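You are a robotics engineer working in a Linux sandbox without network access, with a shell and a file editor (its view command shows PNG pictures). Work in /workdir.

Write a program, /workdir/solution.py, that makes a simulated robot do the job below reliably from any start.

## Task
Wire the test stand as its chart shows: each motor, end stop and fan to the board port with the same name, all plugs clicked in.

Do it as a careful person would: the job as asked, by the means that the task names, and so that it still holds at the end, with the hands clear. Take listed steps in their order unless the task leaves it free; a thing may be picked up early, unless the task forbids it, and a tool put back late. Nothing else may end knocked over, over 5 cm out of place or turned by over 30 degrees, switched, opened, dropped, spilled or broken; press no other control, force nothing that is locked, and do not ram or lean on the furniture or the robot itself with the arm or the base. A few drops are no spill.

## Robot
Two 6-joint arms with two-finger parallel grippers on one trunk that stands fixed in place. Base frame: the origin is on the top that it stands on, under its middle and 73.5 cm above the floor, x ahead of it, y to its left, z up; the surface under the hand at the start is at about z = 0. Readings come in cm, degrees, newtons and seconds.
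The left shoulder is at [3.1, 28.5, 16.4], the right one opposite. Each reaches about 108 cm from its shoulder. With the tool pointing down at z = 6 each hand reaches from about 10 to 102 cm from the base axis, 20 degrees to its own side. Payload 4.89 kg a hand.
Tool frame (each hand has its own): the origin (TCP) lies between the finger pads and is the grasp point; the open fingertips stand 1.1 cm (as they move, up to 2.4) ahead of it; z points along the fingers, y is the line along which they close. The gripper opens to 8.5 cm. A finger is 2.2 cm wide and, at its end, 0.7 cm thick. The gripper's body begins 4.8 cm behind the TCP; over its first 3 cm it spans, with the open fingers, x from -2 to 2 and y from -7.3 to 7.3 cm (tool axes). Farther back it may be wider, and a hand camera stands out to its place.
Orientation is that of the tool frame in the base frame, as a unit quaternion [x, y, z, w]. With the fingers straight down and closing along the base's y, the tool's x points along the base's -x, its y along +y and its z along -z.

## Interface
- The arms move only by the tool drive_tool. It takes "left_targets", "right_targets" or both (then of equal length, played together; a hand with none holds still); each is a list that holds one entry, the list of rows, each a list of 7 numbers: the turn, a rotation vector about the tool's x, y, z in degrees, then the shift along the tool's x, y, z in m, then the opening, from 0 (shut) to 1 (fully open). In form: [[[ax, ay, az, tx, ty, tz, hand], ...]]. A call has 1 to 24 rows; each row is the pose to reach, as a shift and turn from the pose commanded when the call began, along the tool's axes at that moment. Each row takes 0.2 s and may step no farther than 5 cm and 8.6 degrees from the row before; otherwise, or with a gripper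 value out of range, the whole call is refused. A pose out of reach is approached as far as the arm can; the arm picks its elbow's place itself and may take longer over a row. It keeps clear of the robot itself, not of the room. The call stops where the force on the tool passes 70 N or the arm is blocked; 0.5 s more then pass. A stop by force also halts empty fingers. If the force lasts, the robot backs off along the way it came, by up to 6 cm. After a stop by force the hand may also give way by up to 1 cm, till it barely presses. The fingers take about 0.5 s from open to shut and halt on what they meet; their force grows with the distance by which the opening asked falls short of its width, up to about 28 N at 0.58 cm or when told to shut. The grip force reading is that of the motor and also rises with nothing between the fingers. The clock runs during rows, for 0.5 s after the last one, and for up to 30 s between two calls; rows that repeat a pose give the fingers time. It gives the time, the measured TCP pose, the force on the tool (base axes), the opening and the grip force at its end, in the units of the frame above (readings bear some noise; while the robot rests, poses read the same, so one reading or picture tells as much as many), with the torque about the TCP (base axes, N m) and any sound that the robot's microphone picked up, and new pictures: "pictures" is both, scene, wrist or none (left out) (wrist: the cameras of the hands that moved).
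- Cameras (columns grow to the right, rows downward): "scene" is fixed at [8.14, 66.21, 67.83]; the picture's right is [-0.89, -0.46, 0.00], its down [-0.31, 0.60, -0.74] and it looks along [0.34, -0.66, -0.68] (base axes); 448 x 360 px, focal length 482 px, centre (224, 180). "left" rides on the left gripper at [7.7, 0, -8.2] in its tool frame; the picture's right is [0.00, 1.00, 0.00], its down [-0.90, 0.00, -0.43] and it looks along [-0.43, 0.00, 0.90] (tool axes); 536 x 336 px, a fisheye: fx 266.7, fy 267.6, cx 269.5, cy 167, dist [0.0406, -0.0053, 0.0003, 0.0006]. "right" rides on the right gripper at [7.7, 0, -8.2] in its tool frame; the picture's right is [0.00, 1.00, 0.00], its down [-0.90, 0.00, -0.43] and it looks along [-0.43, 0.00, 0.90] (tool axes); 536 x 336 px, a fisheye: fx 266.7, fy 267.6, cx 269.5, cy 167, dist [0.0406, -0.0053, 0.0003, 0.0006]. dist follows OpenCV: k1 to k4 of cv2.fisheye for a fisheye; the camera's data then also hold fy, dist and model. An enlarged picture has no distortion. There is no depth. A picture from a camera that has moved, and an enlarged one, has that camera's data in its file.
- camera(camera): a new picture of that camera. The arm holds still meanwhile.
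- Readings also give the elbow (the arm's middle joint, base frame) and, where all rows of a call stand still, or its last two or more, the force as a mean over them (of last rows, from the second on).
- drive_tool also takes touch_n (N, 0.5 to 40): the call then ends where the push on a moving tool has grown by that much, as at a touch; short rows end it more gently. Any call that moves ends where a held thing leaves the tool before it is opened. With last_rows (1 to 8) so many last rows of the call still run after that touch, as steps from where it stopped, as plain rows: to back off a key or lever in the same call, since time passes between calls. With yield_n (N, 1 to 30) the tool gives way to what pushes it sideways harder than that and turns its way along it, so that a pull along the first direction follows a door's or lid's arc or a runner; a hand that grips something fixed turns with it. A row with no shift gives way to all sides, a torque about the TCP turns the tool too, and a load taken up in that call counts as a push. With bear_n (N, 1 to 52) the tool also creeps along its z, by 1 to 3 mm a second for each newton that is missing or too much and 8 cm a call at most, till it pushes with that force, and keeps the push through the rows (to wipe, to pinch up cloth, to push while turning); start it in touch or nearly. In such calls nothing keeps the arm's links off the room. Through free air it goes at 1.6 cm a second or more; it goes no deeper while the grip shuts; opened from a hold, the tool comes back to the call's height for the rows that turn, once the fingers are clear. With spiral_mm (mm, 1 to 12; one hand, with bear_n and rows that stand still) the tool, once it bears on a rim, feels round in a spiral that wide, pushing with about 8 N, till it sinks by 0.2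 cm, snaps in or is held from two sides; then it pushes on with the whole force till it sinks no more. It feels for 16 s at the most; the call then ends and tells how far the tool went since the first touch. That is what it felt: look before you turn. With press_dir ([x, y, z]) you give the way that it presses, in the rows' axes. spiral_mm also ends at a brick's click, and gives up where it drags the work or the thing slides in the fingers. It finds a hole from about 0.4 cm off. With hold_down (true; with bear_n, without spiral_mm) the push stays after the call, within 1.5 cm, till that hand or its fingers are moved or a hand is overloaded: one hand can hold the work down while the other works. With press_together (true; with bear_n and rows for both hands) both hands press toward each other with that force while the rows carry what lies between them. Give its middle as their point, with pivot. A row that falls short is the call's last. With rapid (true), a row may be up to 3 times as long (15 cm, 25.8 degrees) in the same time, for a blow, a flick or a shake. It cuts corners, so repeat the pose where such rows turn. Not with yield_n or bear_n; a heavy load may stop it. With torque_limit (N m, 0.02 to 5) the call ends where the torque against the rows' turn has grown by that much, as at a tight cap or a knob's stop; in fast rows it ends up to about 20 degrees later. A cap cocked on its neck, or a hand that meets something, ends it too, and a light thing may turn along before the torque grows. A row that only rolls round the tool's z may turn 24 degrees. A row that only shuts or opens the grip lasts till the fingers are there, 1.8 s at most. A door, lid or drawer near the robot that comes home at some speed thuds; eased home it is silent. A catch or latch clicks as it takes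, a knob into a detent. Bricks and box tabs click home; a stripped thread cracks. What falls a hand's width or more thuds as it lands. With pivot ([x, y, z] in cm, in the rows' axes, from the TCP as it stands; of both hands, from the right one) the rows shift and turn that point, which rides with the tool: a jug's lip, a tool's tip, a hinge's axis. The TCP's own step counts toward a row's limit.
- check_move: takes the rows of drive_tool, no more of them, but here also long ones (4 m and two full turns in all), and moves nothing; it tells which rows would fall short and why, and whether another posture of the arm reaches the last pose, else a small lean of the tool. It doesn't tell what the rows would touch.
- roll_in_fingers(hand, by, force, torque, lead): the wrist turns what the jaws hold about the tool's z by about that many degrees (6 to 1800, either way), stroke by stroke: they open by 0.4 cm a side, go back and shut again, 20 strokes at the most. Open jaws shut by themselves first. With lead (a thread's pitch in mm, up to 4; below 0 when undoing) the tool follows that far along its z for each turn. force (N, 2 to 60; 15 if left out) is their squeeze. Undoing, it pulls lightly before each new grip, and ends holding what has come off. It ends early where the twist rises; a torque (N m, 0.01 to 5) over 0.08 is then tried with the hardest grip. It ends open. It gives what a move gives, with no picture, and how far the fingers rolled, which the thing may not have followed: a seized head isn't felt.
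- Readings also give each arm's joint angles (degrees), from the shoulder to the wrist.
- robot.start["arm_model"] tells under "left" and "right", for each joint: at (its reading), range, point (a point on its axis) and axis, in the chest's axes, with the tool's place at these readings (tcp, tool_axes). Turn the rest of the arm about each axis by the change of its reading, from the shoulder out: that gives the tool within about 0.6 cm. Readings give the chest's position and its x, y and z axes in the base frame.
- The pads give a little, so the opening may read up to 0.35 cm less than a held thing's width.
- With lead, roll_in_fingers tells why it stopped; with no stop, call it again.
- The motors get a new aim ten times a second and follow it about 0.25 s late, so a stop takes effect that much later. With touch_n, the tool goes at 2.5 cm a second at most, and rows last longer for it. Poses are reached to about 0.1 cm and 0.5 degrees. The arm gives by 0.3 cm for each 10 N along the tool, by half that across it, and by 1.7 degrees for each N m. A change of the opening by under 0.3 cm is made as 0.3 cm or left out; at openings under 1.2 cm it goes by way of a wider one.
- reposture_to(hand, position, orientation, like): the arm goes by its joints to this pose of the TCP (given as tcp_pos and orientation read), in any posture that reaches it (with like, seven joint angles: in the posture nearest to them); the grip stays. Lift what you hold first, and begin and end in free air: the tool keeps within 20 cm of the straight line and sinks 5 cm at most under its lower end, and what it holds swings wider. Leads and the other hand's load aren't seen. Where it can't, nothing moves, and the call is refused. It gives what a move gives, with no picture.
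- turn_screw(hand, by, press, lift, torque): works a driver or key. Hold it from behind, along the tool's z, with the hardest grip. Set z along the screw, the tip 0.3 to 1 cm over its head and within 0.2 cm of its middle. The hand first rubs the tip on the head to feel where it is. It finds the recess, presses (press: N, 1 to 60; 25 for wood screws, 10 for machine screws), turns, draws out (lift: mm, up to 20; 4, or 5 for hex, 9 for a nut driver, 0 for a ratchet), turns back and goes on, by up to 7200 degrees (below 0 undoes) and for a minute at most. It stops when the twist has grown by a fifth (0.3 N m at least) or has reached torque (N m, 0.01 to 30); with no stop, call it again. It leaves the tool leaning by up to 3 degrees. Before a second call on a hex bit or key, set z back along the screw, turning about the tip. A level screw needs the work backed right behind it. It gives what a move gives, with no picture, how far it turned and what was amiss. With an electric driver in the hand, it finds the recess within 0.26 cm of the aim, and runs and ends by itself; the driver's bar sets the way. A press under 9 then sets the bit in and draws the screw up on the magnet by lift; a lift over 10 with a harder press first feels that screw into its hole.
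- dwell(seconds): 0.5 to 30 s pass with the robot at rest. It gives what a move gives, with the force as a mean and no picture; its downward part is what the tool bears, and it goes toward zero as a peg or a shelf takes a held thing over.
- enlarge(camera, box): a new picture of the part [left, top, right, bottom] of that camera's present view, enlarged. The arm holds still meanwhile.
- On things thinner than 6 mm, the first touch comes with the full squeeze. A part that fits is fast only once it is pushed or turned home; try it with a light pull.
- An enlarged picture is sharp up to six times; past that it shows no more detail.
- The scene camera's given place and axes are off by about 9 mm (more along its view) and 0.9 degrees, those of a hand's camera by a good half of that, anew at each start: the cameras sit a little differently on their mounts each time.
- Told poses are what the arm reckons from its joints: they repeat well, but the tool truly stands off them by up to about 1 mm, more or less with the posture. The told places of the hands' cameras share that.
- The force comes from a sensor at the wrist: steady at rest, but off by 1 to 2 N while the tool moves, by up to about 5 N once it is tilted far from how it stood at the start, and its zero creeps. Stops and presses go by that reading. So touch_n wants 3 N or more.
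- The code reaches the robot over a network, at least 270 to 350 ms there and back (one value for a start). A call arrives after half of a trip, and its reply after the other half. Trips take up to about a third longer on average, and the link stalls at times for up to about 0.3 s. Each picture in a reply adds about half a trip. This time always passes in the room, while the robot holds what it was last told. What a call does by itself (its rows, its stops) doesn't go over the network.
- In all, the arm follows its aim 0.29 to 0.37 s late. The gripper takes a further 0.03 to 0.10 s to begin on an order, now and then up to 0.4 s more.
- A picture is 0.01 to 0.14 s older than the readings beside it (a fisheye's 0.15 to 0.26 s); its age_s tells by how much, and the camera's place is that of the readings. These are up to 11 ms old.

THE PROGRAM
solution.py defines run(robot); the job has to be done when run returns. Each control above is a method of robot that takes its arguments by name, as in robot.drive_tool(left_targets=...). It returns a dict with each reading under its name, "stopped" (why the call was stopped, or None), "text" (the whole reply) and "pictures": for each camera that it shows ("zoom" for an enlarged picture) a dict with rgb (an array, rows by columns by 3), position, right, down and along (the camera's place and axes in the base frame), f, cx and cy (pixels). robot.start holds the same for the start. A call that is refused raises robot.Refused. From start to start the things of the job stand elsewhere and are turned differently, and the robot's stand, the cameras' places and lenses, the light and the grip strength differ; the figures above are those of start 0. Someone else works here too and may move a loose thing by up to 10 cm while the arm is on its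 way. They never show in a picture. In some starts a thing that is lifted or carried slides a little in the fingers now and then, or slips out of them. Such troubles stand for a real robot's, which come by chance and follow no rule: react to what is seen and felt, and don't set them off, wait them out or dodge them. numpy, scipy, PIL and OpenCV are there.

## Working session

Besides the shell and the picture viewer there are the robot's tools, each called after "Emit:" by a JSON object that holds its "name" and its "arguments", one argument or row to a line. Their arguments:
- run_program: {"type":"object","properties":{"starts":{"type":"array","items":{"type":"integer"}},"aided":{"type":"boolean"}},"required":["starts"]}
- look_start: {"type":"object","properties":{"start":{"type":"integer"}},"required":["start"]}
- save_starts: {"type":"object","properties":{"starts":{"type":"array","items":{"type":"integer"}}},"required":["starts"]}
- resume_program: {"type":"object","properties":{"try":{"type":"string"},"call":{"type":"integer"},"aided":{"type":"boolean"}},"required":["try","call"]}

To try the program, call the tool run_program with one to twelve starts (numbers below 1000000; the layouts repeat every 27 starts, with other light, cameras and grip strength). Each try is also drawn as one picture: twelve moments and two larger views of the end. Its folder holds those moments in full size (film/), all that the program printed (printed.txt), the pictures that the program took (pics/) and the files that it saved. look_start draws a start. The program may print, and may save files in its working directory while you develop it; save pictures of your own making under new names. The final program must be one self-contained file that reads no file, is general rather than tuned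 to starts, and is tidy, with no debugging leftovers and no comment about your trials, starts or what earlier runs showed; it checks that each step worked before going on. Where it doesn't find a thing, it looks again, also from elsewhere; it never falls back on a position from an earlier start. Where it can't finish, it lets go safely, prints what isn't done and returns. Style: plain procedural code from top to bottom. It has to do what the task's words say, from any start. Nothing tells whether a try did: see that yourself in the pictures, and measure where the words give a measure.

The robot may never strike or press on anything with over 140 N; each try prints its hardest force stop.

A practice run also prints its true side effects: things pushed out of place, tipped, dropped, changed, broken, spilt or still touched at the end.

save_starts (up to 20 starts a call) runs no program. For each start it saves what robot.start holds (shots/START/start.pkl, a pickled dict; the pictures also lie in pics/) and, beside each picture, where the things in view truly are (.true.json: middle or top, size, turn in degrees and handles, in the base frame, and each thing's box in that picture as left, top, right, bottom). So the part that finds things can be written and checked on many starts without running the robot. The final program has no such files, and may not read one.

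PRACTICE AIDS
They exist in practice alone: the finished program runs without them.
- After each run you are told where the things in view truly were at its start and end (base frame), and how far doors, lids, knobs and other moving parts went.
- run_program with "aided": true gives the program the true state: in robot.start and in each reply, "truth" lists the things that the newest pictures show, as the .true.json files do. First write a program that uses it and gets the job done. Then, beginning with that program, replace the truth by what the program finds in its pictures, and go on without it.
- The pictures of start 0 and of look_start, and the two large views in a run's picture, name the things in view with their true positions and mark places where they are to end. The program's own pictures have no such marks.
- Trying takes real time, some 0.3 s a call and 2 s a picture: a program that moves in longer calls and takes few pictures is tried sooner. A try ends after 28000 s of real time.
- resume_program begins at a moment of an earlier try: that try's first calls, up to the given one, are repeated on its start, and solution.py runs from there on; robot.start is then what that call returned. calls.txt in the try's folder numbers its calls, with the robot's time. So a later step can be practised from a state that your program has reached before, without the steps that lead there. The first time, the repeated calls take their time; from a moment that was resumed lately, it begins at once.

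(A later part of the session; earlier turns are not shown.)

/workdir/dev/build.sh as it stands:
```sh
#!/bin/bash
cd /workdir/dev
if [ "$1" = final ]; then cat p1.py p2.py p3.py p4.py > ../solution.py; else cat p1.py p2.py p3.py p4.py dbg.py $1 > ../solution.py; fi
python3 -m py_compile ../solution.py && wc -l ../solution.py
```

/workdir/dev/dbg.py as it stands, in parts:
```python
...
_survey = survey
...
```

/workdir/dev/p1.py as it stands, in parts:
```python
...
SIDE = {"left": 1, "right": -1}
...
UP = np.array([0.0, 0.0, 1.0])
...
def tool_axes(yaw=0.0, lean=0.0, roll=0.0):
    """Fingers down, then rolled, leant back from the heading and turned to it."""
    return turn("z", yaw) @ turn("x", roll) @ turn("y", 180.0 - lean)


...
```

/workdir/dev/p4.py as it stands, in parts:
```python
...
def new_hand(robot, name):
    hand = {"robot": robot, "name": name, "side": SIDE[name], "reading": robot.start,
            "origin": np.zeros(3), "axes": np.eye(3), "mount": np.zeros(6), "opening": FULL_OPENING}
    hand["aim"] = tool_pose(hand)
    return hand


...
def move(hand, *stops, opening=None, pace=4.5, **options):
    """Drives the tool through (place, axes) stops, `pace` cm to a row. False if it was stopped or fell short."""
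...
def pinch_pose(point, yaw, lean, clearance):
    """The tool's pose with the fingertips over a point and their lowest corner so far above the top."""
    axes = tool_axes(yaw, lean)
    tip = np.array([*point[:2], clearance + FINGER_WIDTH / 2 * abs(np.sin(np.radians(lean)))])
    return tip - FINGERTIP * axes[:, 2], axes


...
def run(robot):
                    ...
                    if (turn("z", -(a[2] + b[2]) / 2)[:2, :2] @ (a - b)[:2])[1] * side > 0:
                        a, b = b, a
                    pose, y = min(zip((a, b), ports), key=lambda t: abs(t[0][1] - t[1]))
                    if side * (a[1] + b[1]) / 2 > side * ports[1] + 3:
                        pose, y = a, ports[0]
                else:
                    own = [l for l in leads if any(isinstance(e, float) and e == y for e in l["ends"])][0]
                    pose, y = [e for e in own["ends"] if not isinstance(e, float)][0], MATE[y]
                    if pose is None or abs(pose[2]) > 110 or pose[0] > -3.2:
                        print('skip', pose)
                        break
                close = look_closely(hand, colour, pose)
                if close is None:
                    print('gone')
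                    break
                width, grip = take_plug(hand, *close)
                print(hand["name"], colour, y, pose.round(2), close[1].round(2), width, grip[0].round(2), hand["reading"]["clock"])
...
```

Emit:
{"name": "run_program", "arguments": {
  "starts": [0,2,5,17]
}}

```text
start 0: the program crashed; ended at 80 s after 46 calls; force stops 0; side effects: ts plug2b is still touched; picture: runs/010_start0/film.png
truly, at the start (base frame, cm): red fan lead middle [21.6, 14.7, 0.4]; red lead plug middle [30.6, 10.9, 0.6], turned -123.0 degrees; red lead plug middle [28.2, 8.0, 0.6], turned -124.0 degrees; yellow end stop lead middle [22.9, -19.2, 0.2]; yellow lead plug middle [32.8, -19.9, 0.6], turned -99.0 degrees; yellow lead plug middle [31.2, -23.0, 0.6], turned -101.0 degrees; black motor lead middle [25.6, 2.9, 0.2]; black lead plug middle [35.1, 4.3, 0.6], turned -93.0 degrees; black lead plug middle [34.9, 0.5, 0.6], turned -93.0 degrees; black motor lead middle [17.9, 25.9, 0.2]; black lead plug middle [27.4, 27.6, 0.6], turned -91.0 degrees; black lead plug middle [27.3, 23.8, 0.6], turned -91.0 degrees; black motor lead middle [29.6, -13.3, 0.4]; black lead plug middle [38.6, -11.1, 0.6], turned -84.0 degrees; black lead plug middle [39.0, -14.9, 0.6], turned -84.0 degrees; black motor lead middle [23.1, -27.8, 0.2]
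truly, at the end (base frame, cm): red fan lead middle [21.6, 14.7, 0.4]; red lead plug middle [30.6, 10.9, 0.6], turned -123.0 degrees; red lead plug middle [28.2, 8.0, 0.6], turned -124.0 degrees; yellow end stop lead middle [22.9, -19.2, 0.2]; yellow lead plug middle [32.8, -19.9, 0.6], turned -99.0 degrees; yellow lead plug middle [31.2, -23.0, 0.6], turned -101.0 degrees; black motor lead middle [31.4, -0.2, 0.9]; black lead plug middle [38.4, 6.1, 0.6], turned -66.0 degrees; black lead plug middle [41.8, -0.5, 3.0], turned -91.0 degrees; black motor lead middle [17.9, 25.9, 0.2]; black lead plug middle [27.4, 27.6, 0.6], turned -91.0 degrees; black lead plug middle [27.3, 23.8, 0.6], turned -91.0 degrees; black motor lead middle [29.6, -13.3, 0.4]; black lead plug middle [38.6, -11.1, 0.6], turned -84.0 degrees; black lead plug middle [39.0, -14.9, 0.6], turned -84.0 degrees; black motor lead middle [23.1, -27.8, 0.2]
calibrate [43.  -2.1  0.   0.5] [43.4  -2.08 -0.05 -0.25] [ 0.39  0.25 -0.26] [ 0.11 -0.59  0.01] 0.97
calibrate [43.  -2.1  0.   0.5] [43.36 -1.9   0.03  0.22] [ 0.4   0.45 -1.14] [ 0.61 -0.67 -0.  ] 0.94
#1 survey b6 [ -5 -13   5] [-5 -9  5] | b7 [-9  3 -5] [-9  6 -5] | b8 [-16  26   2] [-16  30  -2] | r6 [-15  10 -34] [-13  13 -35] | r7 [-13 -13 -27] [-11 -10 -28] | y3 [-11 -18  -8] [-12 -21 -10] | y5 [-13  20   2] [-15  25  12]
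left black 1.6 [-8.83  2.64 -5.  ] [-8.73  2.51 -3.5 ] 1.41 [-0.37  0.    2.27] 62.6
Traceback (most recent call last):
  File "solution.py", line 667, in run
    plug_in(hand, colour, grip, y)
    ~~~~~~~^^^^^^^^^^^^^^^^^^^^^^^
  File "solution.py", line 616, in plug_in
    print('   depth', round(depth, 2), force(hand).round(1), hand["reading"]["heard"])
                                                             ~~~~~~~~~~~~~~~^^^^^^^^^
KeyError: 'heard'

start 2: the program crashed; ended at 82 s after 47 calls; force stops 0; side effects: ts plug2b is still touched; picture: runs/010_start2/film.png
truly, at the start (base frame, cm): red fan lead middle [23.4, 11.6, 0.2]; red lead plug middle [33.0, 12.4, 0.6], turned -97.0 degrees; red lead plug middle [32.5, 8.6, 0.6], turned -97.0 degrees; yellow end stop lead middle [21.8, -15.9, 0.2]; yellow lead plug middle [30.8, -19.1, 0.6], turned -121.0 degrees; yellow lead plug middle [28.8, -22.4, 0.6], turned -121.0 degrees; black motor lead middle [28.6, 0.8, 0.2]; black lead plug middle [37.9, 3.1, 0.6], turned -87.0 degrees; black lead plug middle [38.1, -0.7, 0.6], turned -87.0 degrees; black motor lead middle [24.7, 23.3, 0.3]; black lead plug middle [32.2, 29.5, 0.6], turned -61.0 degrees; black lead plug middle [33.8, 26.0, 0.6], turned -60.0 degrees; black motor lead middle [20.9, -6.6, 0.2]; black lead plug middle [29.7, -2.6, 0.6], turned -77.0 degrees; black lead plug middle [30.5, -6.3, 0.6], turned -77.0 degrees; black motor lead middle [24.5, -31.2, 0.2]
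truly, at the end (base frame, cm): red fan lead middle [23.4, 11.6, 0.2]; red lead plug middle [33.0, 12.4, 0.6], turned -97.0 degrees; red lead plug middle [32.5, 8.6, 0.6], turned -97.0 degrees; yellow end stop lead middle [21.8, -15.9, 0.2]; yellow lead plug middle [30.8, -19.1, 0.6], turned -121.0 degrees; yellow lead plug middle [28.8, -22.4, 0.6], turned -121.0 degrees; black motor lead middle [31.7, -0.2, 1.1]; black lead plug middle [39.9, 4.0, 0.6], turned -78.0 degrees; black lead plug middle [41.7, -0.5, 2.9], turned -91.0 degrees; black motor lead middle [24.7, 23.3, 0.3]; black lead plug middle [32.2, 29.5, 0.6], turned -61.0 degrees; black lead plug middle [33.8, 26.0, 0.6], turned -60.0 degrees; black motor lead middle [20.9, -6.6, 0.2]; black lead plug middle [29.7, -2.6, 0.6], turned -77.0 degrees; black lead plug middle [30.5, -6.3, 0.6], turned -77.0 degrees; black motor lead middle [24.5, -31.2, 0.2]
calibrate [43.8  -1.75  0.    0.5 ] [43.59 -2.07 -0.05  0.01] [-0.45 -0.33  1.01] [-0.04  0.26  0.54] 0.91
calibrate [43.8  -1.75  0.    0.5 ] [43.44 -1.92  0.02  0.17] [ 0.07 -0.4   0.32] [-0.49 -0.3   0.31] 0.96
#1 survey b11 [-14   0  12] [-13  -4  10] | b13 [-6  5  0] [-6  1  0] | b18 [-10  28  30] [-11  32  27] | r9 [-11  15  -7] [-11  11  -6] | r10 [ -6 -14  30] [ -8 -10  32] | y4 [-13  24 -32] [-15  20 -33] | y5 [-13 -17 -28] None
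left black 1.6 [-5.61  1.5   0.  ] [-5.51  1.27  3.  ] 1.4 [-0.42 -0.    2.27] 64.9
Traceback (most recent call last):
  File "solution.py", line 667, in run
    plug_in(hand, colour, grip, y)
    ~~~~~~~^^^^^^^^^^^^^^^^^^^^^^^
  File "solution.py", line 616, in plug_in
    print('   depth', round(depth, 2), force(hand).round(1), hand["reading"]["heard"])
                                                             ~~~~~~~~~~~~~~~^^^^^^^^^
KeyError: 'heard'

start 5: the program crashed; ended at 79 s after 46 calls; force stops 0; side effects: ts plug2b is still touched; picture: runs/010_start5/film.png
truly, at the start (base frame, cm): red fan lead middle [20.3, 12.7, 0.2]; red lead plug middle [29.6, 10.5, 0.6], turned -115.0 degrees; red lead plug middle [28.0, 7.1, 0.6], turned -115.0 degrees; yellow end stop lead middle [27.3, -23.7, 0.2]; yellow lead plug middle [36.0, -20.3, 0.6], turned -73.0 degrees; yellow lead plug middle [37.1, -23.9, 0.6], turned -73.0 degrees; black motor lead middle [28.6, 0.3, 0.2]; black lead plug middle [37.8, 3.0, 0.6], turned -85.0 degrees; black lead plug middle [38.1, -0.7, 0.6], turned -85.0 degrees; black motor lead middle [25.3, 28.1, 0.2]; black lead plug middle [34.6, 30.5, 0.6], turned -86.0 degrees; black lead plug middle [34.8, 26.7, 0.6], turned -86.0 degrees; black motor lead middle [26.1, -13.5, 0.3]; black lead plug middle [34.8, -9.2, 0.6], turned -76.0 degrees; black lead plug middle [35.6, -13.0, 0.6], turned -76.0 degrees; black motor lead middle [20.6, -29.5, 0.2]
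truly, at the end (base frame, cm): red fan lead middle [20.3, 12.7, 0.2]; red lead plug middle [29.6, 10.5, 0.6], turned -115.0 degrees; red lead plug middle [28.0, 7.1, 0.6], turned -115.0 degrees; yellow end stop lead middle [27.3, -23.7, 0.2]; yellow lead plug middle [36.0, -20.3, 0.6], turned -73.0 degrees; yellow lead plug middle [37.1, -23.9, 0.6], turned -73.0 degrees; black motor lead middle [31.6, -0.5, 0.9]; black lead plug middle [39.5, 4.0, 0.6], turned -77.0 degrees; black lead plug middle [41.7, -0.5, 3.0], turned -90.0 degrees; black motor lead middle [25.3, 28.1, 0.2]; black lead plug middle [34.6, 30.5, 0.6], turned -86.0 degrees; black lead plug middle [34.8, 26.7, 0.6], turned -86.0 degrees; black motor lead middle [26.1, -13.5, 0.3]; black lead plug middle [34.8, -9.2, 0.6], turned -76.0 degrees; black lead plug middle [35.6, -13.0, 0.6], turned -76.0 degrees; black motor lead middle [20.6, -29.5, 0.2]
calibrate [43.  -1.9  0.   0. ] [43.42 -2.04 -0.03 -0.18] [-0.31 -0.18 -0.08] [-0.4  -0.14 -0.07] 0.98
calibrate [43.  -1.9  0.   0. ] [43.47 -1.85  0.03  0.17] [ 0.12  0.28 -0.58] [-0.12 -0.04 -0.65] 0.97
#1 survey b7 [ -8 -11  10] [-9 -7  8] | b9 [-6  1  2] [-6  5  2] | b11 [-9 33  2] [-9 29  4] | b5 [-14 -24  12] None | r7 [-14  13 -25] [-16   9 -25] | r8 [-14 -15  16] [-15 -11  18] | y5 [ -5  17 -16] [ -6  13 -16] | y11 [ -8 -18  16] [ -7 -22  16] | y1 [-14 -23  -8] None
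left black 1.6 [-5.61  1.5   2.  ] [-5.51  1.33  4.  ] 1.41 [-0.44 -0.    2.25] 65.8
Traceback (most recent call last):
  File "solution.py", line 667, in run
    plug_in(hand, colour, grip, y)
    ~~~~~~~^^^^^^^^^^^^^^^^^^^^^^^
  File "solution.py", line 616, in plug_in
    print('   depth', round(depth, 2), force(hand).round(1), hand["reading"]["heard"])
                                                             ~~~~~~~~~~~~~~~^^^^^^^^^
KeyError: 'heard'

start 17: the program crashed; ended at 87 s after 48 calls; force stops 0; side effects: ts plug2b is still touched; picture: runs/010_start17/film.png
truly, at the start (base frame, cm): red fan lead middle [18.3, 18.5, 0.2]; red lead plug middle [27.8, 16.8, 0.6], turned -112.0 degrees; red lead plug middle [26.4, 13.2, 0.6], turned -112.0 degrees; yellow end stop lead middle [23.2, -13.3, 0.2]; yellow lead plug middle [32.7, -14.8, 0.6], turned -111.0 degrees; yellow lead plug middle [31.3, -18.4, 0.6], turned -111.0 degrees; black motor lead middle [16.3, 9.5, 0.2]; black lead plug middle [25.5, 6.9, 0.6], turned -117.0 degrees; black lead plug middle [23.8, 3.5, 0.6], turned -117.0 degrees; black motor lead middle [15.8, 29.8, 0.2]; black lead plug middle [24.0, 34.9, 0.6], turned -70.0 degrees; black lead plug middle [25.3, 31.3, 0.6], turned -70.0 degrees; black motor lead middle [24.3, -3.7, 0.2]; black lead plug middle [33.3, -0.4, 0.6], turned -81.0 degrees; black lead plug middle [33.9, -4.1, 0.6], turned -81.0 degrees; black motor lead middle [12.6, -24.8, 0.2]
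truly, at the end (base frame, cm): red fan lead middle [18.3, 18.5, 0.2]; red lead plug middle [27.8, 16.8, 0.6], turned -112.0 degrees; red lead plug middle [26.4, 13.2, 0.6], turned -112.0 degrees; yellow end stop lead middle [23.2, -13.3, 0.2]; yellow lead plug middle [32.7, -14.8, 0.6], turned -111.0 degrees; yellow lead plug middle [31.3, -18.4, 0.6], turned -111.0 degrees; black motor lead middle [26.9, 5.4, 0.9]; black lead plug middle [35.6, 8.1, 0.6], turned -89.0 degrees; black lead plug middle [36.8, 4.5, 3.0], turned -90.0 degrees; black motor lead middle [15.8, 29.8, 0.2]; black lead plug middle [24.0, 34.9, 0.6], turned -70.0 degrees; black lead plug middle [25.3, 31.3, 0.6], turned -70.0 degrees; black motor lead middle [24.3, -3.7, 0.2]; black lead plug middle [33.3, -0.4, 0.6], turned -81.0 degrees; black lead plug middle [33.9, -4.1, 0.6], turned -81.0 degrees; black motor lead middle [12.6, -24.8, 0.2]
calibrate [39.    2.25  0.   -1.  ] [38.5   2.89 -0.03 -0.04] [ 0.4  -0.1   0.42] [0.01 0.23 0.54] 0.99
calibrate [39.    2.25  0.   -1.  ] [38.34  3.05  0.03  0.39] [ 0.36 -0.42 -0.42] [ 0.16  0.14 -0.6 ] 0.92
#1 survey b5 [-15   1 -28] [-13   4 -28] | b8 [-15  32  20] [-13  28  22] | b9 [-6 -3  6] [-5 -7  7] | r4 [-17  -8  10] [-17  -4   8] | r5 [-11  14 -24] [-12  10 -22] | y3 [ -7 -21 -18] [ -6 -18 -20] | y4 [ -7  28 -10] [-7 24 -8]
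left black 1.6 [-14.93   0.85 -28.5 ] [-14.89   0.65 -27.  ] 1.41 [-0.43 -0.    2.32] 66.7
Traceback (most recent call last):
  File "solution.py", line 667, in run
    plug_in(hand, colour, grip, y)
    ~~~~~~~^^^^^^^^^^^^^^^^^^^^^^^
  File "solution.py", line 616, in plug_in
    print('   depth', round(depth, 2), force(hand).round(1), hand["reading"]["heard"])
                                                             ~~~~~~~~~~~~~~~^^^^^^^^^
KeyError: 'heard'
```

```bash
cd /workdir/dev && sed -i 's/hand\["reading"\]\["heard"\]/hand["reading"].get("heard")/g; s/or pose\[0\] > -3.2/or pose[0] > -2.7/' p4.py && ./build.sh
```

```text
723 ../solution.py
```

Emit:
{"name": "run_program", "arguments": {
  "starts": [0,5,17]
}}

```text
start 0: the program ran to its end; ended at 529 s after 316 calls; force stops 0; side effects: none; picture: runs/011_start0/film.png
truly, at the start (base frame, cm): red fan lead middle [21.6, 14.7, 0.4]; red lead plug middle [30.6, 10.9, 0.6], turned -123.0 degrees; red lead plug middle [28.2, 8.0, 0.6], turned -124.0 degrees; yellow end stop lead middle [22.9, -19.2, 0.2]; yellow lead plug middle [32.8, -19.9, 0.6], turned -99.0 degrees; yellow lead plug middle [31.2, -23.0, 0.6], turned -101.0 degrees; black motor lead middle [25.6, 2.9, 0.2]; black lead plug middle [35.1, 4.3, 0.6], turned -93.0 degrees; black lead plug middle [34.9, 0.5, 0.6], turned -93.0 degrees; black motor lead middle [17.9, 25.9, 0.2]; black lead plug middle [27.4, 27.6, 0.6], turned -91.0 degrees; black lead plug middle [27.3, 23.8, 0.6], turned -91.0 degrees; black motor lead middle [29.6, -13.3, 0.4]; black lead plug middle [38.6, -11.1, 0.6], turned -84.0 degrees; black lead plug middle [39.0, -14.9, 0.6], turned -84.0 degrees; black motor lead middle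 [23.1, -27.8, 0.2]
truly, at the end (base frame, cm): red fan lead middle [31.6, 9.9, 0.4]; red lead plug middle [40.4, 12.3, 0.6], turned -93.0 degrees; red lead plug middle [41.5, 8.6, 1.1], turned -89.0 degrees; yellow end stop lead middle [33.9, -19.5, 1.6]; yellow lead plug middle [41.9, -10.3, 3.0], turned -81.0 degrees; yellow lead plug middle [42.6, -27.8, 3.0], turned -91.0 degrees; black motor lead middle [37.4, 7.0, 5.1]; black lead plug middle [42.6, 14.5, 2.9], turned -93.0 degrees; black lead plug middle [42.6, -0.4, 3.0], turned -91.0 degrees; black motor lead middle [17.9, 25.9, 0.2]; black lead plug middle [27.4, 27.6, 0.6], turned -91.0 degrees; black lead plug middle [27.2, 23.9, 0.6], turned -91.0 degrees; black motor lead middle [36.7, -7.5, 1.8]; black lead plug middle [42.6, -3.6, 3.0], turned -91.0 degrees; black lead plug middle [42.3, -14.7, 1.0], turned -171.0 degrees; black motor lead middle [23.1, -27.8, 0.2]
pth 0.6 [-12.4  -4.5   3.3] None
   depth 0.91 [-10.8  -4.6   3. ] snap
#28 survey b57 1.6 16.4 | b17 -1.6 -16.4 | b6 [-11 -26 -18] [-12 -30 -20] | r8 [-12 -12 -27] [-11 -10 -32] | r8 [-2 11  2] [-3 14 -5] | r9 11.2 None | y4 [-11 -18  -8] [-12 -21 -12] | y4 [-11  21  48] None
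   stop: stopped in row 2 (right hand): the force on the tool changed by as much as was asked; the commanded pose now lies on the row's line, as far along as the tool got [-11.67  -9.13   3.01] [ 0.1 -0.6  1.6] 2.62
right red -11.2 [-10.89  -9.72 -32.  ] [-10.89  -9.72 -30.5 ] None [-0.37 -0.    2.57] 390.6
#30 survey b56 1.6 16.4 | b17 -1.6 -16.4 | b6 [-12 -30 -20] [-11 -26 -18] | r8 [-2 11  2] [-3 14 -5] | r8 [-12 -12 -27] [-11 -10 -32] | r10 11.2 None | y4 [-11 -18  -8] [-12 -21 -10] | y4 [-11  21  50] None
right yellow -25.8 [-12.4  -21.11 -10.  ] [-12.47 -20.98 -11.5 ] 1.41 [-0.33 -0.    2.24] 413.8
   depth 0.03 [-1.6 -0.6  0.4] None
   depth 0.07 [-7.4 -2.1  2.4] None
   depth 0.15 [-12.8  -3.4   3.5] None
   depth 0.39 [-14.3  -4.4   3.5] None
   depth 0.69 [-10.9  -3.6   2. ] snap
#34 survey b56 1.6 16.4 | b18 -1.6 -16.4 | b8 [-12 -30 -16] [-11 -26 -16] | r8 [-12 -12 -27] [-11 -10 -32] | r8 [-2 11  2] [-3 14 -5] | r10 11.2 None | y4 [ -7 -16  42] -25.8 | y4 [-11  21  50] None
right yellow -8.0 [ -7.02 -16.45  41.5 ] [ -7.09 -16.38  40.  ] 1.41 [-0.35 -0.    2.52] 463.2
   stop: stopped in row 3 (right hand): the force on the tool changed by as much as was asked; the commanded pose now lies on the row's line, as far along as the tool got [ -7.71 -17.03   7.1 ] [ 3.1   0.48 -2.4 ] 1.41
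   depth 0.03 [ 0.2 -0.9  0.4] None
   depth 0.23 [-1.2 -0.8  1.1] None
   depth 0.35 [-5.7 -2.   2.4] None
   depth 0.37 [-12.6  -4.4   3.8] None
   depth 0.37 [-19.8  -4.8   5.2] None
   depth 0.42 [-25.7  -5.5   8.2] None
   depth 0.55 [-28.9  -4.7   7.2] None
   depth 0.72 [-31.4  -6.2   7.9] None
   depth 0.97 [-32.8  -5.5   8.6] None
#38 survey b56 1.6 16.4 | b64 -1.6 -16.4 | b6 [-11 -26 -18] [-12 -30 -18] | b21 [ -1 -13 -94] None | r8 [-2 11  2] [-3 14 -4] | r9 11.2 None | r6 [-10  -9 -32] None | y7 -8.0 -25.8 | y4 [-11  21  48] None
   stop: None [-12.02 -26.04   4.46] [ 0.09 -1.1   1.1 ] 2.55
right black -4.8 [-11.1  -26.29 -18.5 ] [-11.16 -26.29 -17.  ] None [ 0.08 -0.    3.96] 514.9
#40 survey b56 1.6 16.4 | b65 -1.6 -16.4 | b6 [-12 -30 -18] [-11 -26 -18] | b21 [ -1 -13 -95] None | r8 [-2 11  2] [-3 14 -5] | r9 11.2 None | r7 [-10  -9 -32] None | y7 -8.0 -25.8 | y4 [-11  21  48] None

start 5: the program ran to its end; ended at 634 s after 370 calls; force stops 0; side effects: none; picture: runs/011_start5/film.png
truly, at the start (base frame, cm): red fan lead middle [20.3, 12.7, 0.2]; red lead plug middle [29.6, 10.5, 0.6], turned -115.0 degrees; red lead plug middle [28.0, 7.1, 0.6], turned -115.0 degrees; yellow end stop lead middle [27.3, -23.7, 0.2]; yellow lead plug middle [36.0, -20.3, 0.6], turned -73.0 degrees; yellow lead plug middle [37.1, -23.9, 0.6], turned -73.0 degrees; black motor lead middle [28.6, 0.3, 0.2]; black lead plug middle [37.8, 3.0, 0.6], turned -85.0 degrees; black lead plug middle [38.1, -0.7, 0.6], turned -85.0 degrees; black motor lead middle [25.3, 28.1, 0.2]; black lead plug middle [34.6, 30.5, 0.6], turned -86.0 degrees; black lead plug middle [34.8, 26.7, 0.6], turned -86.0 degrees; black motor lead middle [26.1, -13.5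, 0.3]; black lead plug middle [34.8, -9.2, 0.6], turned -76.0 degrees; black lead plug middle [35.6, -13.0, 0.6], turned -76.0 degrees; black motor lead middle [20.6, -29.5, 0.2]
truly, at the end (base frame, cm): red fan lead middle [34.6, 18.7, 1.6]; red lead plug middle [42.6, 28.4, 3.0], turned -88.0 degrees; red lead plug middle [42.6, 9.2, 3.0], turned -90.0 degrees; yellow end stop lead middle [32.5, -22.1, 1.0]; yellow lead plug middle [38.1, -11.6, 0.6], turned -33.0 degrees; yellow lead plug middle [42.5, -27.8, 3.0], turned -91.0 degrees; black motor lead middle [39.9, 5.2, 6.9]; black lead plug middle [42.6, 14.4, 3.0], turned -89.0 degrees; black lead plug middle [42.6, -0.4, 3.0], turned -91.0 degrees; black motor lead middle [34.1, 10.9, 1.6]; black lead plug middle [42.5, 19.2, 3.0], turned -90.0 degrees; black lead plug middle [42.6, 2.8, 3.0], turned -91.0 degrees; black motor lead middle [35.5, -6.8, 0.8]; black lead plug middle [41.6, 2.8, 0.6], turned -47.0 degrees; black lead plug middle [42.5, -13.5, 1.7], turned -161.0 degrees; black motor lead middle [21.0, -27.6, 0.2]
[-5 14  2]
   stop: stopped in row 2 (right hand): the force on the tool changed by as much as was asked; the commanded pose now lies on the row's line, as far along as the tool got [-14.95 -10.33   3.54] [-0.4 -0.6  2. ] 2.6
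right red -11.2 [-14.15 -10.14  16.5 ] [-14.15 -10.04  18.  ] None [-0.13  0.    3.06] 499.4
#38 survey b16 4.8 21.2 | b40 1.6 16.4 | b22 -1.6 -16.4 | b7 [-14 -24   8] [-13 -28  10] | b12 [-2 -3 34] None | r452 11.2 30.4 | r9 [-14 -10  16] [-13 -12  28] | y5 [ -6 -22  16] [ -8 -18  16] | y8 [ -5  17 -15] [-5 14  0]
right yellow -25.8 [ -6.47 -22.14  16.5 ] [ -6.57 -22.01  16.5 ] 1.41 [-0.47 -0.    2.28] 523.3
   depth 0.04 [-0.4 -0.7  0.2] None
   depth 0.2 [-0.7 -2.8 -4. ] None
   depth 0.36 [-6.2 -4.5  1.4] None
   depth 0.5 [-10.5  -5.8   2.6] None
   depth 0.82 [-10.3  -4.2   2.8] snap
#42 survey b16 4.8 21.2 | b34 1.6 16.4 | b22 -1.6 -16.4 | b8 [-14 -24   8] [-13 -28  10] | b13 [-2 -3 34] None | r458 11.2 30.4 | r9 [-13 -12  28] [-14 -10  17] | y6 [ -5 -17  36] -25.8 | y8 [ -5  16 -14] [-5 14  0]
right yellow -8.0 [ -4.99 -17.06  36.5 ] [ -5.12 -16.93  36.5 ] 1.41 [-0.33 -0.    2.63] 572.2
   stop: stopped in row 2 (right hand): the force on the tool changed by as much as was asked; the commanded pose now lies on the row's line, as far along as the tool got [ -5.93 -17.4    6.45] [ 1.  -0.3 -2.5] 1.36
   depth 0.1 [-0.5 -0.5 -0.1] None
   depth 0.2 [-3.4 -1.1  1. ] None
   depth 0.21 [-10.1   0.7   1.8] None
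   depth 0.34 [-15.9  -0.8   1.9] None
   depth 0.54 [-17.4  -0.3   1. ] None
   depth 0.74 [-17.8  -0.4   2.1] None
   depth 0.84 [-22.6  -0.6   1.9] None
   depth 0.92 [-25.9  -0.7   2. ] None
   depth 0.95 [-33.4  -1.6   4. ] None
#46 survey b15 4.8 21.2 | b740 1.6 16.4 | b1195 -1.6 -16.4 | b7 [-14 -20  24] [-13 -28   8] | r440 11.2 30.4 | r7 [-14 -11  17] [-13 -12  25] | y81 -8.0 -25.8 | y8 [ -5  17 -14] [-5 14  2] | y5 [ -5 -10  56] None
   stop: None [-14.37 -28.     9.5 ] [-0.2  0.1  0. ] 2.6
   stop: None [-14.37 -28.     9.5 ] [-0.1  0.   0.1] 2.6
   stop: None [-14.37 -28.     9.51] [-0.4 -0.2  0. ] 2.6
   stop: None [-14.37 -28.     9.51] [-0.3 -0.1  0.1] 2.6
   stop: None [-14.37 -28.     9.51] [-0.2 -0.2  0. ] 2.6
right black -21.2 [-13.39 -27.9    8.5 ] [-13.49 -27.8   10.  ] None [1.29 0.   8.86] 620.1
#48 survey b16 4.8 21.2 | b850 1.6 16.4 | b517 -1.6 -16.4 | b8 [-14 -20  24] [-13 -28   8] | r451 11.2 30.4 | r8 [-13 -12  25] [-14 -11  16] | y85 -8.0 -25.8 | y8 [ -5  16 -15] [-5 14  0] | y4 [ -5 -10  56] None

start 17: the program ran to its end; ended at 504 s after 296 calls; force stops 0; side effects: none; picture: runs/011_start17/film.png
truly, at the start (base frame, cm): red fan lead middle [18.3, 18.5, 0.2]; red lead plug middle [27.8, 16.8, 0.6], turned -112.0 degrees; red lead plug middle [26.4, 13.2, 0.6], turned -112.0 degrees; yellow end stop lead middle [23.2, -13.3, 0.2]; yellow lead plug middle [32.7, -14.8, 0.6], turned -111.0 degrees; yellow lead plug middle [31.3, -18.4, 0.6], turned -111.0 degrees; black motor lead middle [16.3, 9.5, 0.2]; black lead plug middle [25.5, 6.9, 0.6], turned -117.0 degrees; black lead plug middle [23.8, 3.5, 0.6], turned -117.0 degrees; black motor lead middle [15.8, 29.8, 0.2]; black lead plug middle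 [24.0, 34.9, 0.6], turned -70.0 degrees; black lead plug middle [25.3, 31.3, 0.6], turned -70.0 degrees; black motor lead middle [24.3, -3.7, 0.2]; black lead plug middle [33.3, -0.4, 0.6], turned -81.0 degrees; black lead plug middle [33.9, -4.1, 0.6], turned -81.0 degrees; black motor lead middle [12.6, -24.8, 0.2]
truly, at the end (base frame, cm): red fan lead middle [28.7, 21.2, 1.3]; red lead plug middle [36.2, 31.5, 0.8], turned -50.0 degrees; red lead plug middle [37.6, 14.2, 3.0], turned -90.0 degrees; yellow end stop lead middle [29.2, -14.1, 1.7]; yellow lead plug middle [37.4, -5.1, 3.1], turned -85.0 degrees; yellow lead plug middle [37.6, -22.8, 3.0], turned -92.0 degrees; black motor lead middle [27.6, 5.2, 0.9]; black lead plug middle [36.1, 8.6, 0.6], turned -85.0 degrees; black lead plug middle [37.6, 4.6, 3.0], turned -90.0 degrees; black motor lead middle [15.8, 29.8, 0.2]; black lead plug middle [24.0, 34.9, 0.6], turned -70.0 degrees; black lead plug middle [25.3, 31.3, 0.6], turned -70.0 degrees; black motor lead middle [37.0, -4.0, 4.2]; black lead plug middle [37.4, 1.3, 3.1], turned -85.0 degrees; black lead plug middle [36.7, -1.2, 0.7], turned 76.0 degrees; black motor lead middle [13.3, -23.2, 0.2]
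 -20] [ -6 -18 -22] | y1 [-7 23 -4] None
skip [-2.53 -7.91  2.  ]
#24 survey b12 [-17 -30   0] [-17 -26  -2] | b25 [-3  5  6] 1.6 | b27 -1.6 [-3 -8  2] | r164 11.2 30.4 | r9 [-16  -3   4] [-15  -6  14] | y6 [ -6 -18 -20] [ -7 -21 -20] | y1 [-7 23 -5] None
right red -11.2 [-16.    -3.35   3.5 ] [-15.97  -3.35   7.  ] 1.41 [-0.34 -0.    2.57] 337.2
   depth 0.02 [-2.9 -2.2 -0.3] None
   depth 0.16 [-5.3 -2.3  0.8] None
   depth 0.27 [-9.6 -1.8  1.6] None
   depth 0.4 [-12.1  -1.5   3. ] None
   depth 0.67 [-12.1  -2.1   2.8] snap
#28 survey b14 [-17 -30  -2] [-17 -26  -2] | b24 [-3  5  6] 1.6 | b33 -1.6 None | b31 [-1 -6 55] None | r164 11.2 30.4 | r11 -11.2 None | y9 [ -6 -18 -20] [ -7 -21 -18] | y1 [-7 23 -6] None
skip None
#29 survey b13 [-17 -26  -2] [-17 -30  -2] | b24 [-3  5  6] 1.6 | b33 -1.6 None | b31 [-1 -6 55] None | r164 11.2 30.4 | r11 -11.2 None | y8 [ -6 -18 -22] [ -7 -21 -20] | y1 [-7 23 -5] None
right yellow -25.8 [ -7.22 -21.42 -20.  ] [ -7.35 -21.36 -21.5 ] 1.41 [-0.45  0.    2.28] 392.9
   depth -0.0 [-2.5 -1.  -0.7] None
   depth 0.12 [-5.5 -0.7  0.7] None
   depth 0.18 [-12.9  -1.5   3.3] None
   depth 0.35 [-14.8  -2.5   4.5] None
   depth 0.46 [-19.7   0.9   5.7] None
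   depth 0.82 [-21.4  -3.1  13. ] snap
#33 survey b13 [-16 -26   0] [-17 -30  -2] | b24 [-3  5  6] 1.6 | b34 -1.6 None | b31 [-1 -6 55] None | r162 11.2 30.4 | r13 -11.2 None | y5 [ -4 -18  25] -25.8 | y1 [-7 23 -5] None
right yellow -8.0 [ -4.17 -17.68  25.  ] [ -4.34 -17.68  23.5 ] 1.41 [-0.39  0.    2.29] 441.0
   depth -0.02 [-1.7 -0.5  0.2] None
   depth 0.2 [-4.2 -1.4  0.8] None
   depth 0.28 [-9.9 -2.   2.5] None
   depth 0.48 [-12.5  -2.7   5. ] None
   depth 0.61 [-13.4  -2.    5.8] None
   depth 0.81 [-16.5  -2.8   6.2] snap
#37 survey b12 [-17 -30   0] [-16 -22  12] | b25 [-3  5  6] 1.6 | b27 -1.6 None | b24 [-2 -4 65] None | r164 11.2 30.4 | r14 -11.2 None | y6 -8.0 -25.8 | y1 [-7 23 -5] None
   stop: None [-16.58 -22.07   6.65] [-1.31 -0.99  0.2 ] 2.62
   stop: None [-16.58 -22.07   6.66] [-1.51 -0.69  0.4 ] 2.62
   stop: None [-16.58 -22.07   6.66] [-1.11 -0.89  0.3 ] 2.62
   stop: None [-16.58 -22.07   6.66] [-1.21 -1.09  0.3 ] 2.62
   stop: None [-16.58 -22.07   6.66] [-1.51 -0.79  0.4 ] 2.62
right black -4.8 [-15.59 -21.97  12.  ] [-15.63 -21.87  13.5 ] None [ 0.52 -0.    6.11] 489.8
#39 survey b12 [-16 -22  13] [-17 -30   0] | b24 1.6 [-3  5  6] | b27 -1.6 None | b24 [-2 -4 64] None | r159 11.2 30.4 | r14 -11.2 None | y6 -8.0 -25.8 | y1 [-7 23 -4] None
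```

```bash
cd /workdir && ls runs/011_start0 | grep survey.jpg | tr '\n' ' ' && cat > dev/surv.py <<'E'
import sys,glob,cv2,numpy as np
d=sys.argv[1]; idx=eval(sys.argv[2]); cols=int(sys.argv[3]) if len(sys.argv)>3 else 3; sc=float(sys.argv[4]) if len(sys.argv)>4 else 0.7
fs=sorted(glob.glob(f'/workdir/runs/{d}/*_survey.jpg'))
fs=fs[idx] if isinstance(idx,slice) else [f for f in fs if int(f.split('/')[-1][:3]) in idx]
ims=[]
for f in fs:
    i=cv2.imread(f)[60:,110:-110]
    g=np.percentile(i[100:400],70); i=(255*((i/g*0.62).clip(0,1))).astype(np.uint8)
    i=cv2.resize(i,None,fx=sc,fy=sc,interpolation=cv2.INTER_AREA); cv2.putText(i,f.split('/')[-1][:3],(3,14),0,0.5,(255,255,255),2); ims.append(i)
H=min(i.shape[0] for i in ims);W=min(i.shape[1] for i in ims);ims=[i[:H,:W] for i in ims]
while len(ims)%cols: ims.append(ims[0]*0)
cv2.imwrite('/workdir/v/a.png',np.vstack([np.hstack(ims[k:k+cols]) for k in range(0,len(ims),cols)]))
E
python3 dev/surv.py 011_start0 'slice(0,12)'
```

```text
001_survey.jpg 005_survey.jpg 009_survey.jpg 013_survey.jpg 015_survey.jpg 017_survey.jpg 019_survey.jpg 020_survey.jpg 024_survey.jpg 028_survey.jpg 030_survey.jpg 034_survey.jpg 038_survey.jpg 040_survey.jpg 
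```

View /workdir/v/a.png

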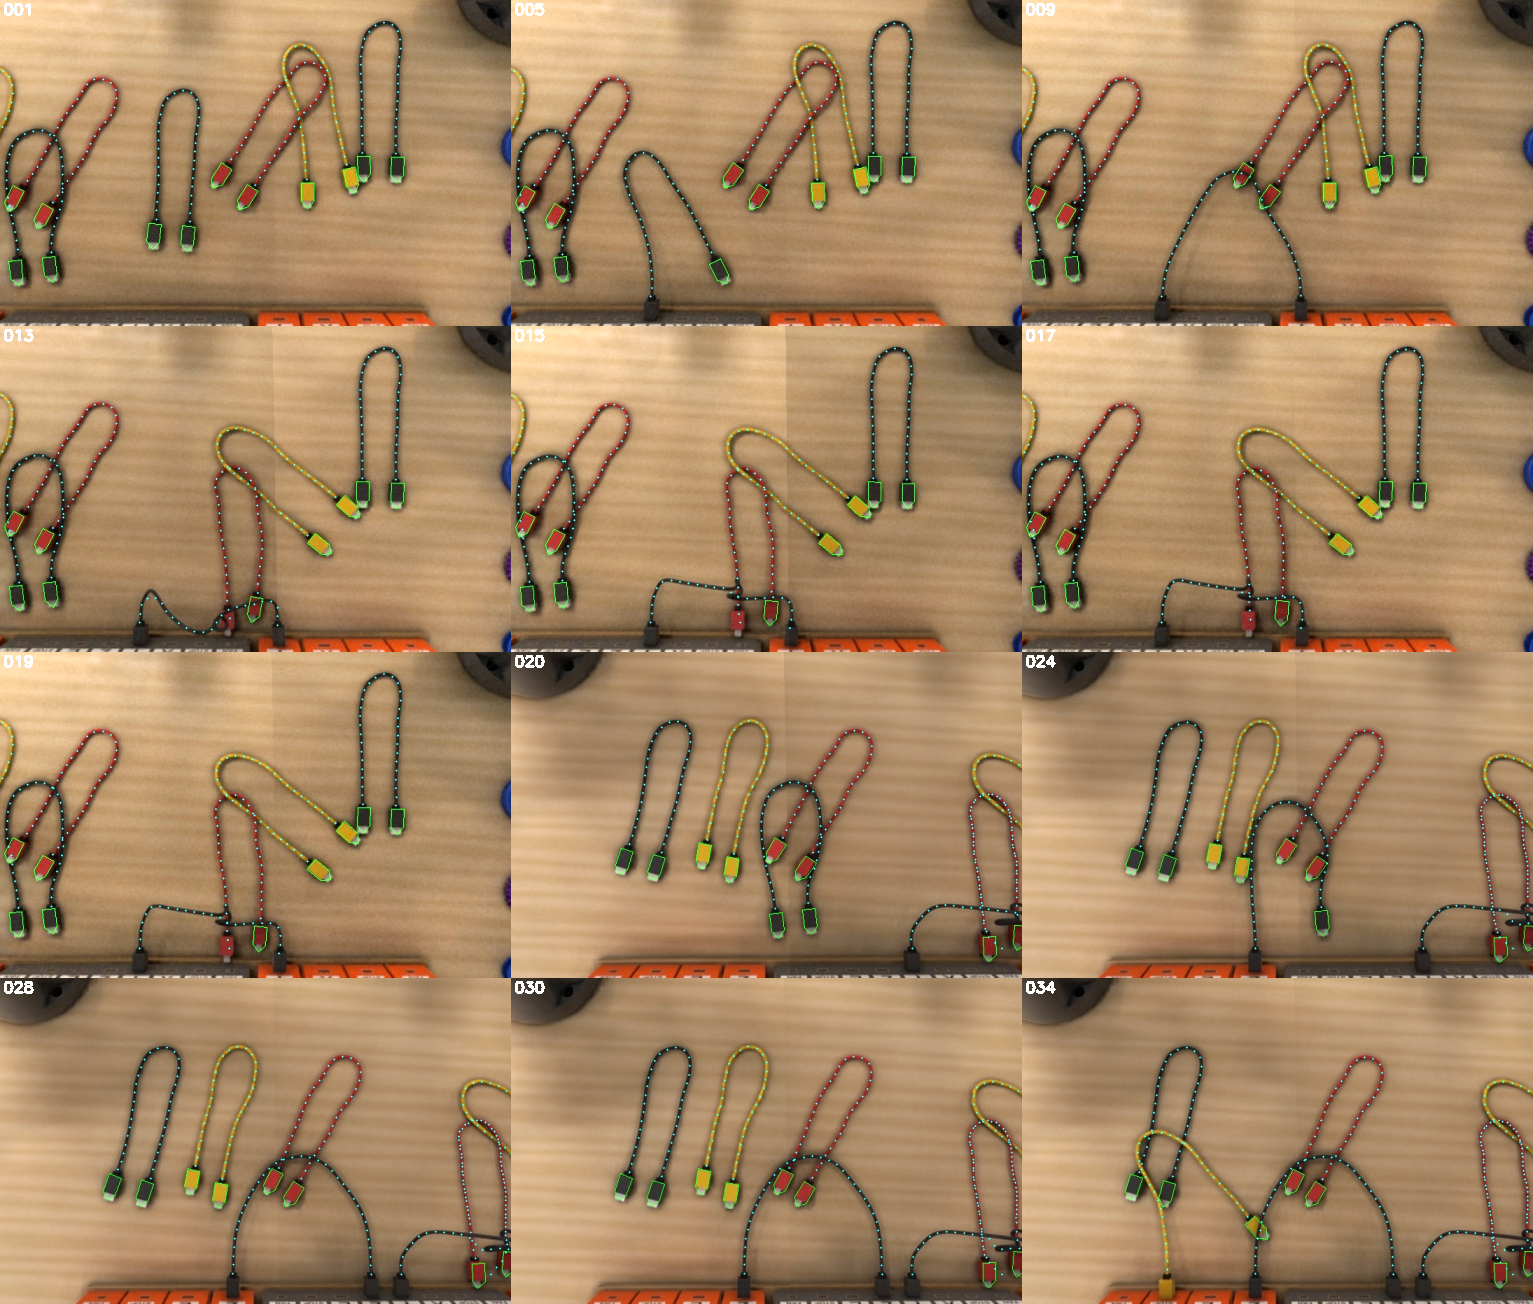

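```bash
cd /workdir/dev && cat > x1.py <<'E'
def run(robot):
    hands = [new_hand(robot, name) for name in SIDE]
    L,R=hands
    f=open('log.txt','w')
    move(L,(np.array([33,46,36.]),tool_axes()))
    move(R,(np.array([33,-15,25.]),tool_axes()))
    def chk(hand,stops):
        s,sa=hand['aim']
        rows=[[*Rotation.from_matrix(sa.T@a).as_rotvec(degrees=True),*((p-s)@sa/100),0.3] for p,a in stops]
        return robot.check_move(**{hand['name']+'_targets':[np.array(rows).tolist()]})
    for x,y in ((29,-30),(35,-20),(22,-19),(20,20)):
        p,a=pinch_pose(np.array([x,y]),10,14,0.14)
        r=chk(R,[(p+12*UP,a),(p,a)])
        print(r)
    for yaw,lean in ((0,14),(45,14),(-45,14),(0,0),(0,-20)):
        print('yaw',yaw,'lean',lean,file=f)
        for x in (10,14,18,22,26,30,34):
            s=''
            for y in range(-42,43,6):
                p,a=pinch_pose(np.array([x,y]),yaw,lean,0.14)
                t=chk(R,[(p+12*UP,a),(p,a)])['text']
                s+=' #' if 'short' in t else ' .'
                print('   ',x,y,t,file=open('texts.txt','a'))
            print(x,s,file=f,flush=True)
E
./build.sh x1.py
```

```text
747 ../solution.py
```

Emit:
{"name": "run_program", "arguments": {
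  "starts": [0]
}}

```text
start 0: the program ran to its end; ended at 171 s after 531 calls; force stops 0; side effects: none; picture: runs/012_start0/film.png
truly, at the start (base frame, cm): red fan lead middle [21.6, 14.7, 0.4]; red lead plug middle [30.6, 10.9, 0.6], turned -123.0 degrees; red lead plug middle [28.2, 8.0, 0.6], turned -124.0 degrees; yellow end stop lead middle [22.9, -19.2, 0.2]; yellow lead plug middle [32.8, -19.9, 0.6], turned -99.0 degrees; yellow lead plug middle [31.2, -23.0, 0.6], turned -101.0 degrees; black motor lead middle [25.6, 2.9, 0.2]; black lead plug middle [35.1, 4.3, 0.6], turned -93.0 degrees; black lead plug middle [34.9, 0.5, 0.6], turned -93.0 degrees; black motor lead middle [17.9, 25.9, 0.2]; black lead plug middle [27.4, 27.6, 0.6], turned -91.0 degrees; black lead plug middle [27.3, 23.8, 0.6], turned -91.0 degrees; black motor lead middle [29.6, -13.3, 0.4]; black lead plug middle [38.6, -11.1, 0.6], turned -84.0 degrees; black lead plug middle [39.0, -14.9, 0.6], turned -84.0 degrees; black motor lead middle [23.1, -27.8, 0.2]
truly, at the end (base frame, cm): red fan lead middle [21.6, 14.7, 0.4]; red lead plug middle [30.6, 10.9, 0.6], turned -123.0 degrees; red lead plug middle [28.2, 8.0, 0.6], turned -124.0 degrees; yellow end stop lead middle [22.9, -19.2, 0.2]; yellow lead plug middle [32.8, -19.9, 0.6], turned -99.0 degrees; yellow lead plug middle [31.2, -23.0, 0.6], turned -101.0 degrees; black motor lead middle [25.6, 2.9, 0.2]; black lead plug middle [35.1, 4.3, 0.6], turned -93.0 degrees; black lead plug middle [34.9, 0.5, 0.6], turned -93.0 degrees; black motor lead middle [17.9, 25.9, 0.2]; black lead plug middle [27.4, 27.6, 0.6], turned -91.0 degrees; black lead plug middle [27.3, 23.8, 0.6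], turned -91.0 degrees; black motor lead middle [29.6, -13.3, 0.4]; black lead plug middle [38.6, -11.1, 0.6], turned -84.0 degrees; black lead plug middle [39.0, -14.9, 0.6], turned -84.0 degrees; black motor lead middle [23.1, -27.8, 0.2]
{'stopped': None, 'text': "right hand would fall short: row 2 (row 2: the arm would meet the robot's body; short by 7.8 cm and 0.0 degrees; another posture of the arm reaches the last pose)", 'right hand would fall short': "row 2 (row 2: the arm would meet the robot's body; short by 7.8 cm and 0.0 degrees; another posture of the arm reaches the last pose)", 'pictures': {}}
{'stopped': None, 'text': 'every row is in reach', 'every row is in reach': '', 'pictures': {}}
{'stopped': None, 'text': "right hand would fall short: row 2 (row 2: the arm would meet the robot's body; short by 3.9 cm and 0.0 degrees; no clear posture reaches the last pose from here; it does with the tool turned by [-14.0, -3.0, -4.0] degrees about the base axes)", 'right hand would fall short': "row 2 (row 2: the arm would meet the robot's body; short by 3.9 cm and 0.0 degrees; no clear posture reaches the last pose from here; it does with the tool turned by [-14.0, -3.0, -4.0] degrees about the base axes)", 'pictures': {}}
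{'stopped': None, 'text': 'right hand would fall short: row 1, 2 (row 1: the arm would meet the other arm; short by 4.7 cm and 2.0 degrees; no clear posture reaches the last pose from here; it does with the tool turned by [14.0, 3.0, 4.0] degrees about the base axes)', 'right hand would fall short': 'row 1, 2 (row 1: the arm would meet the other arm; short by 4.7 cm and 2.0 degrees; no clear posture reaches the last pose from here; it does with the tool turned by [14.0, 3.0, 4.0] degrees about the base axes)', 'pictures': {}}
```

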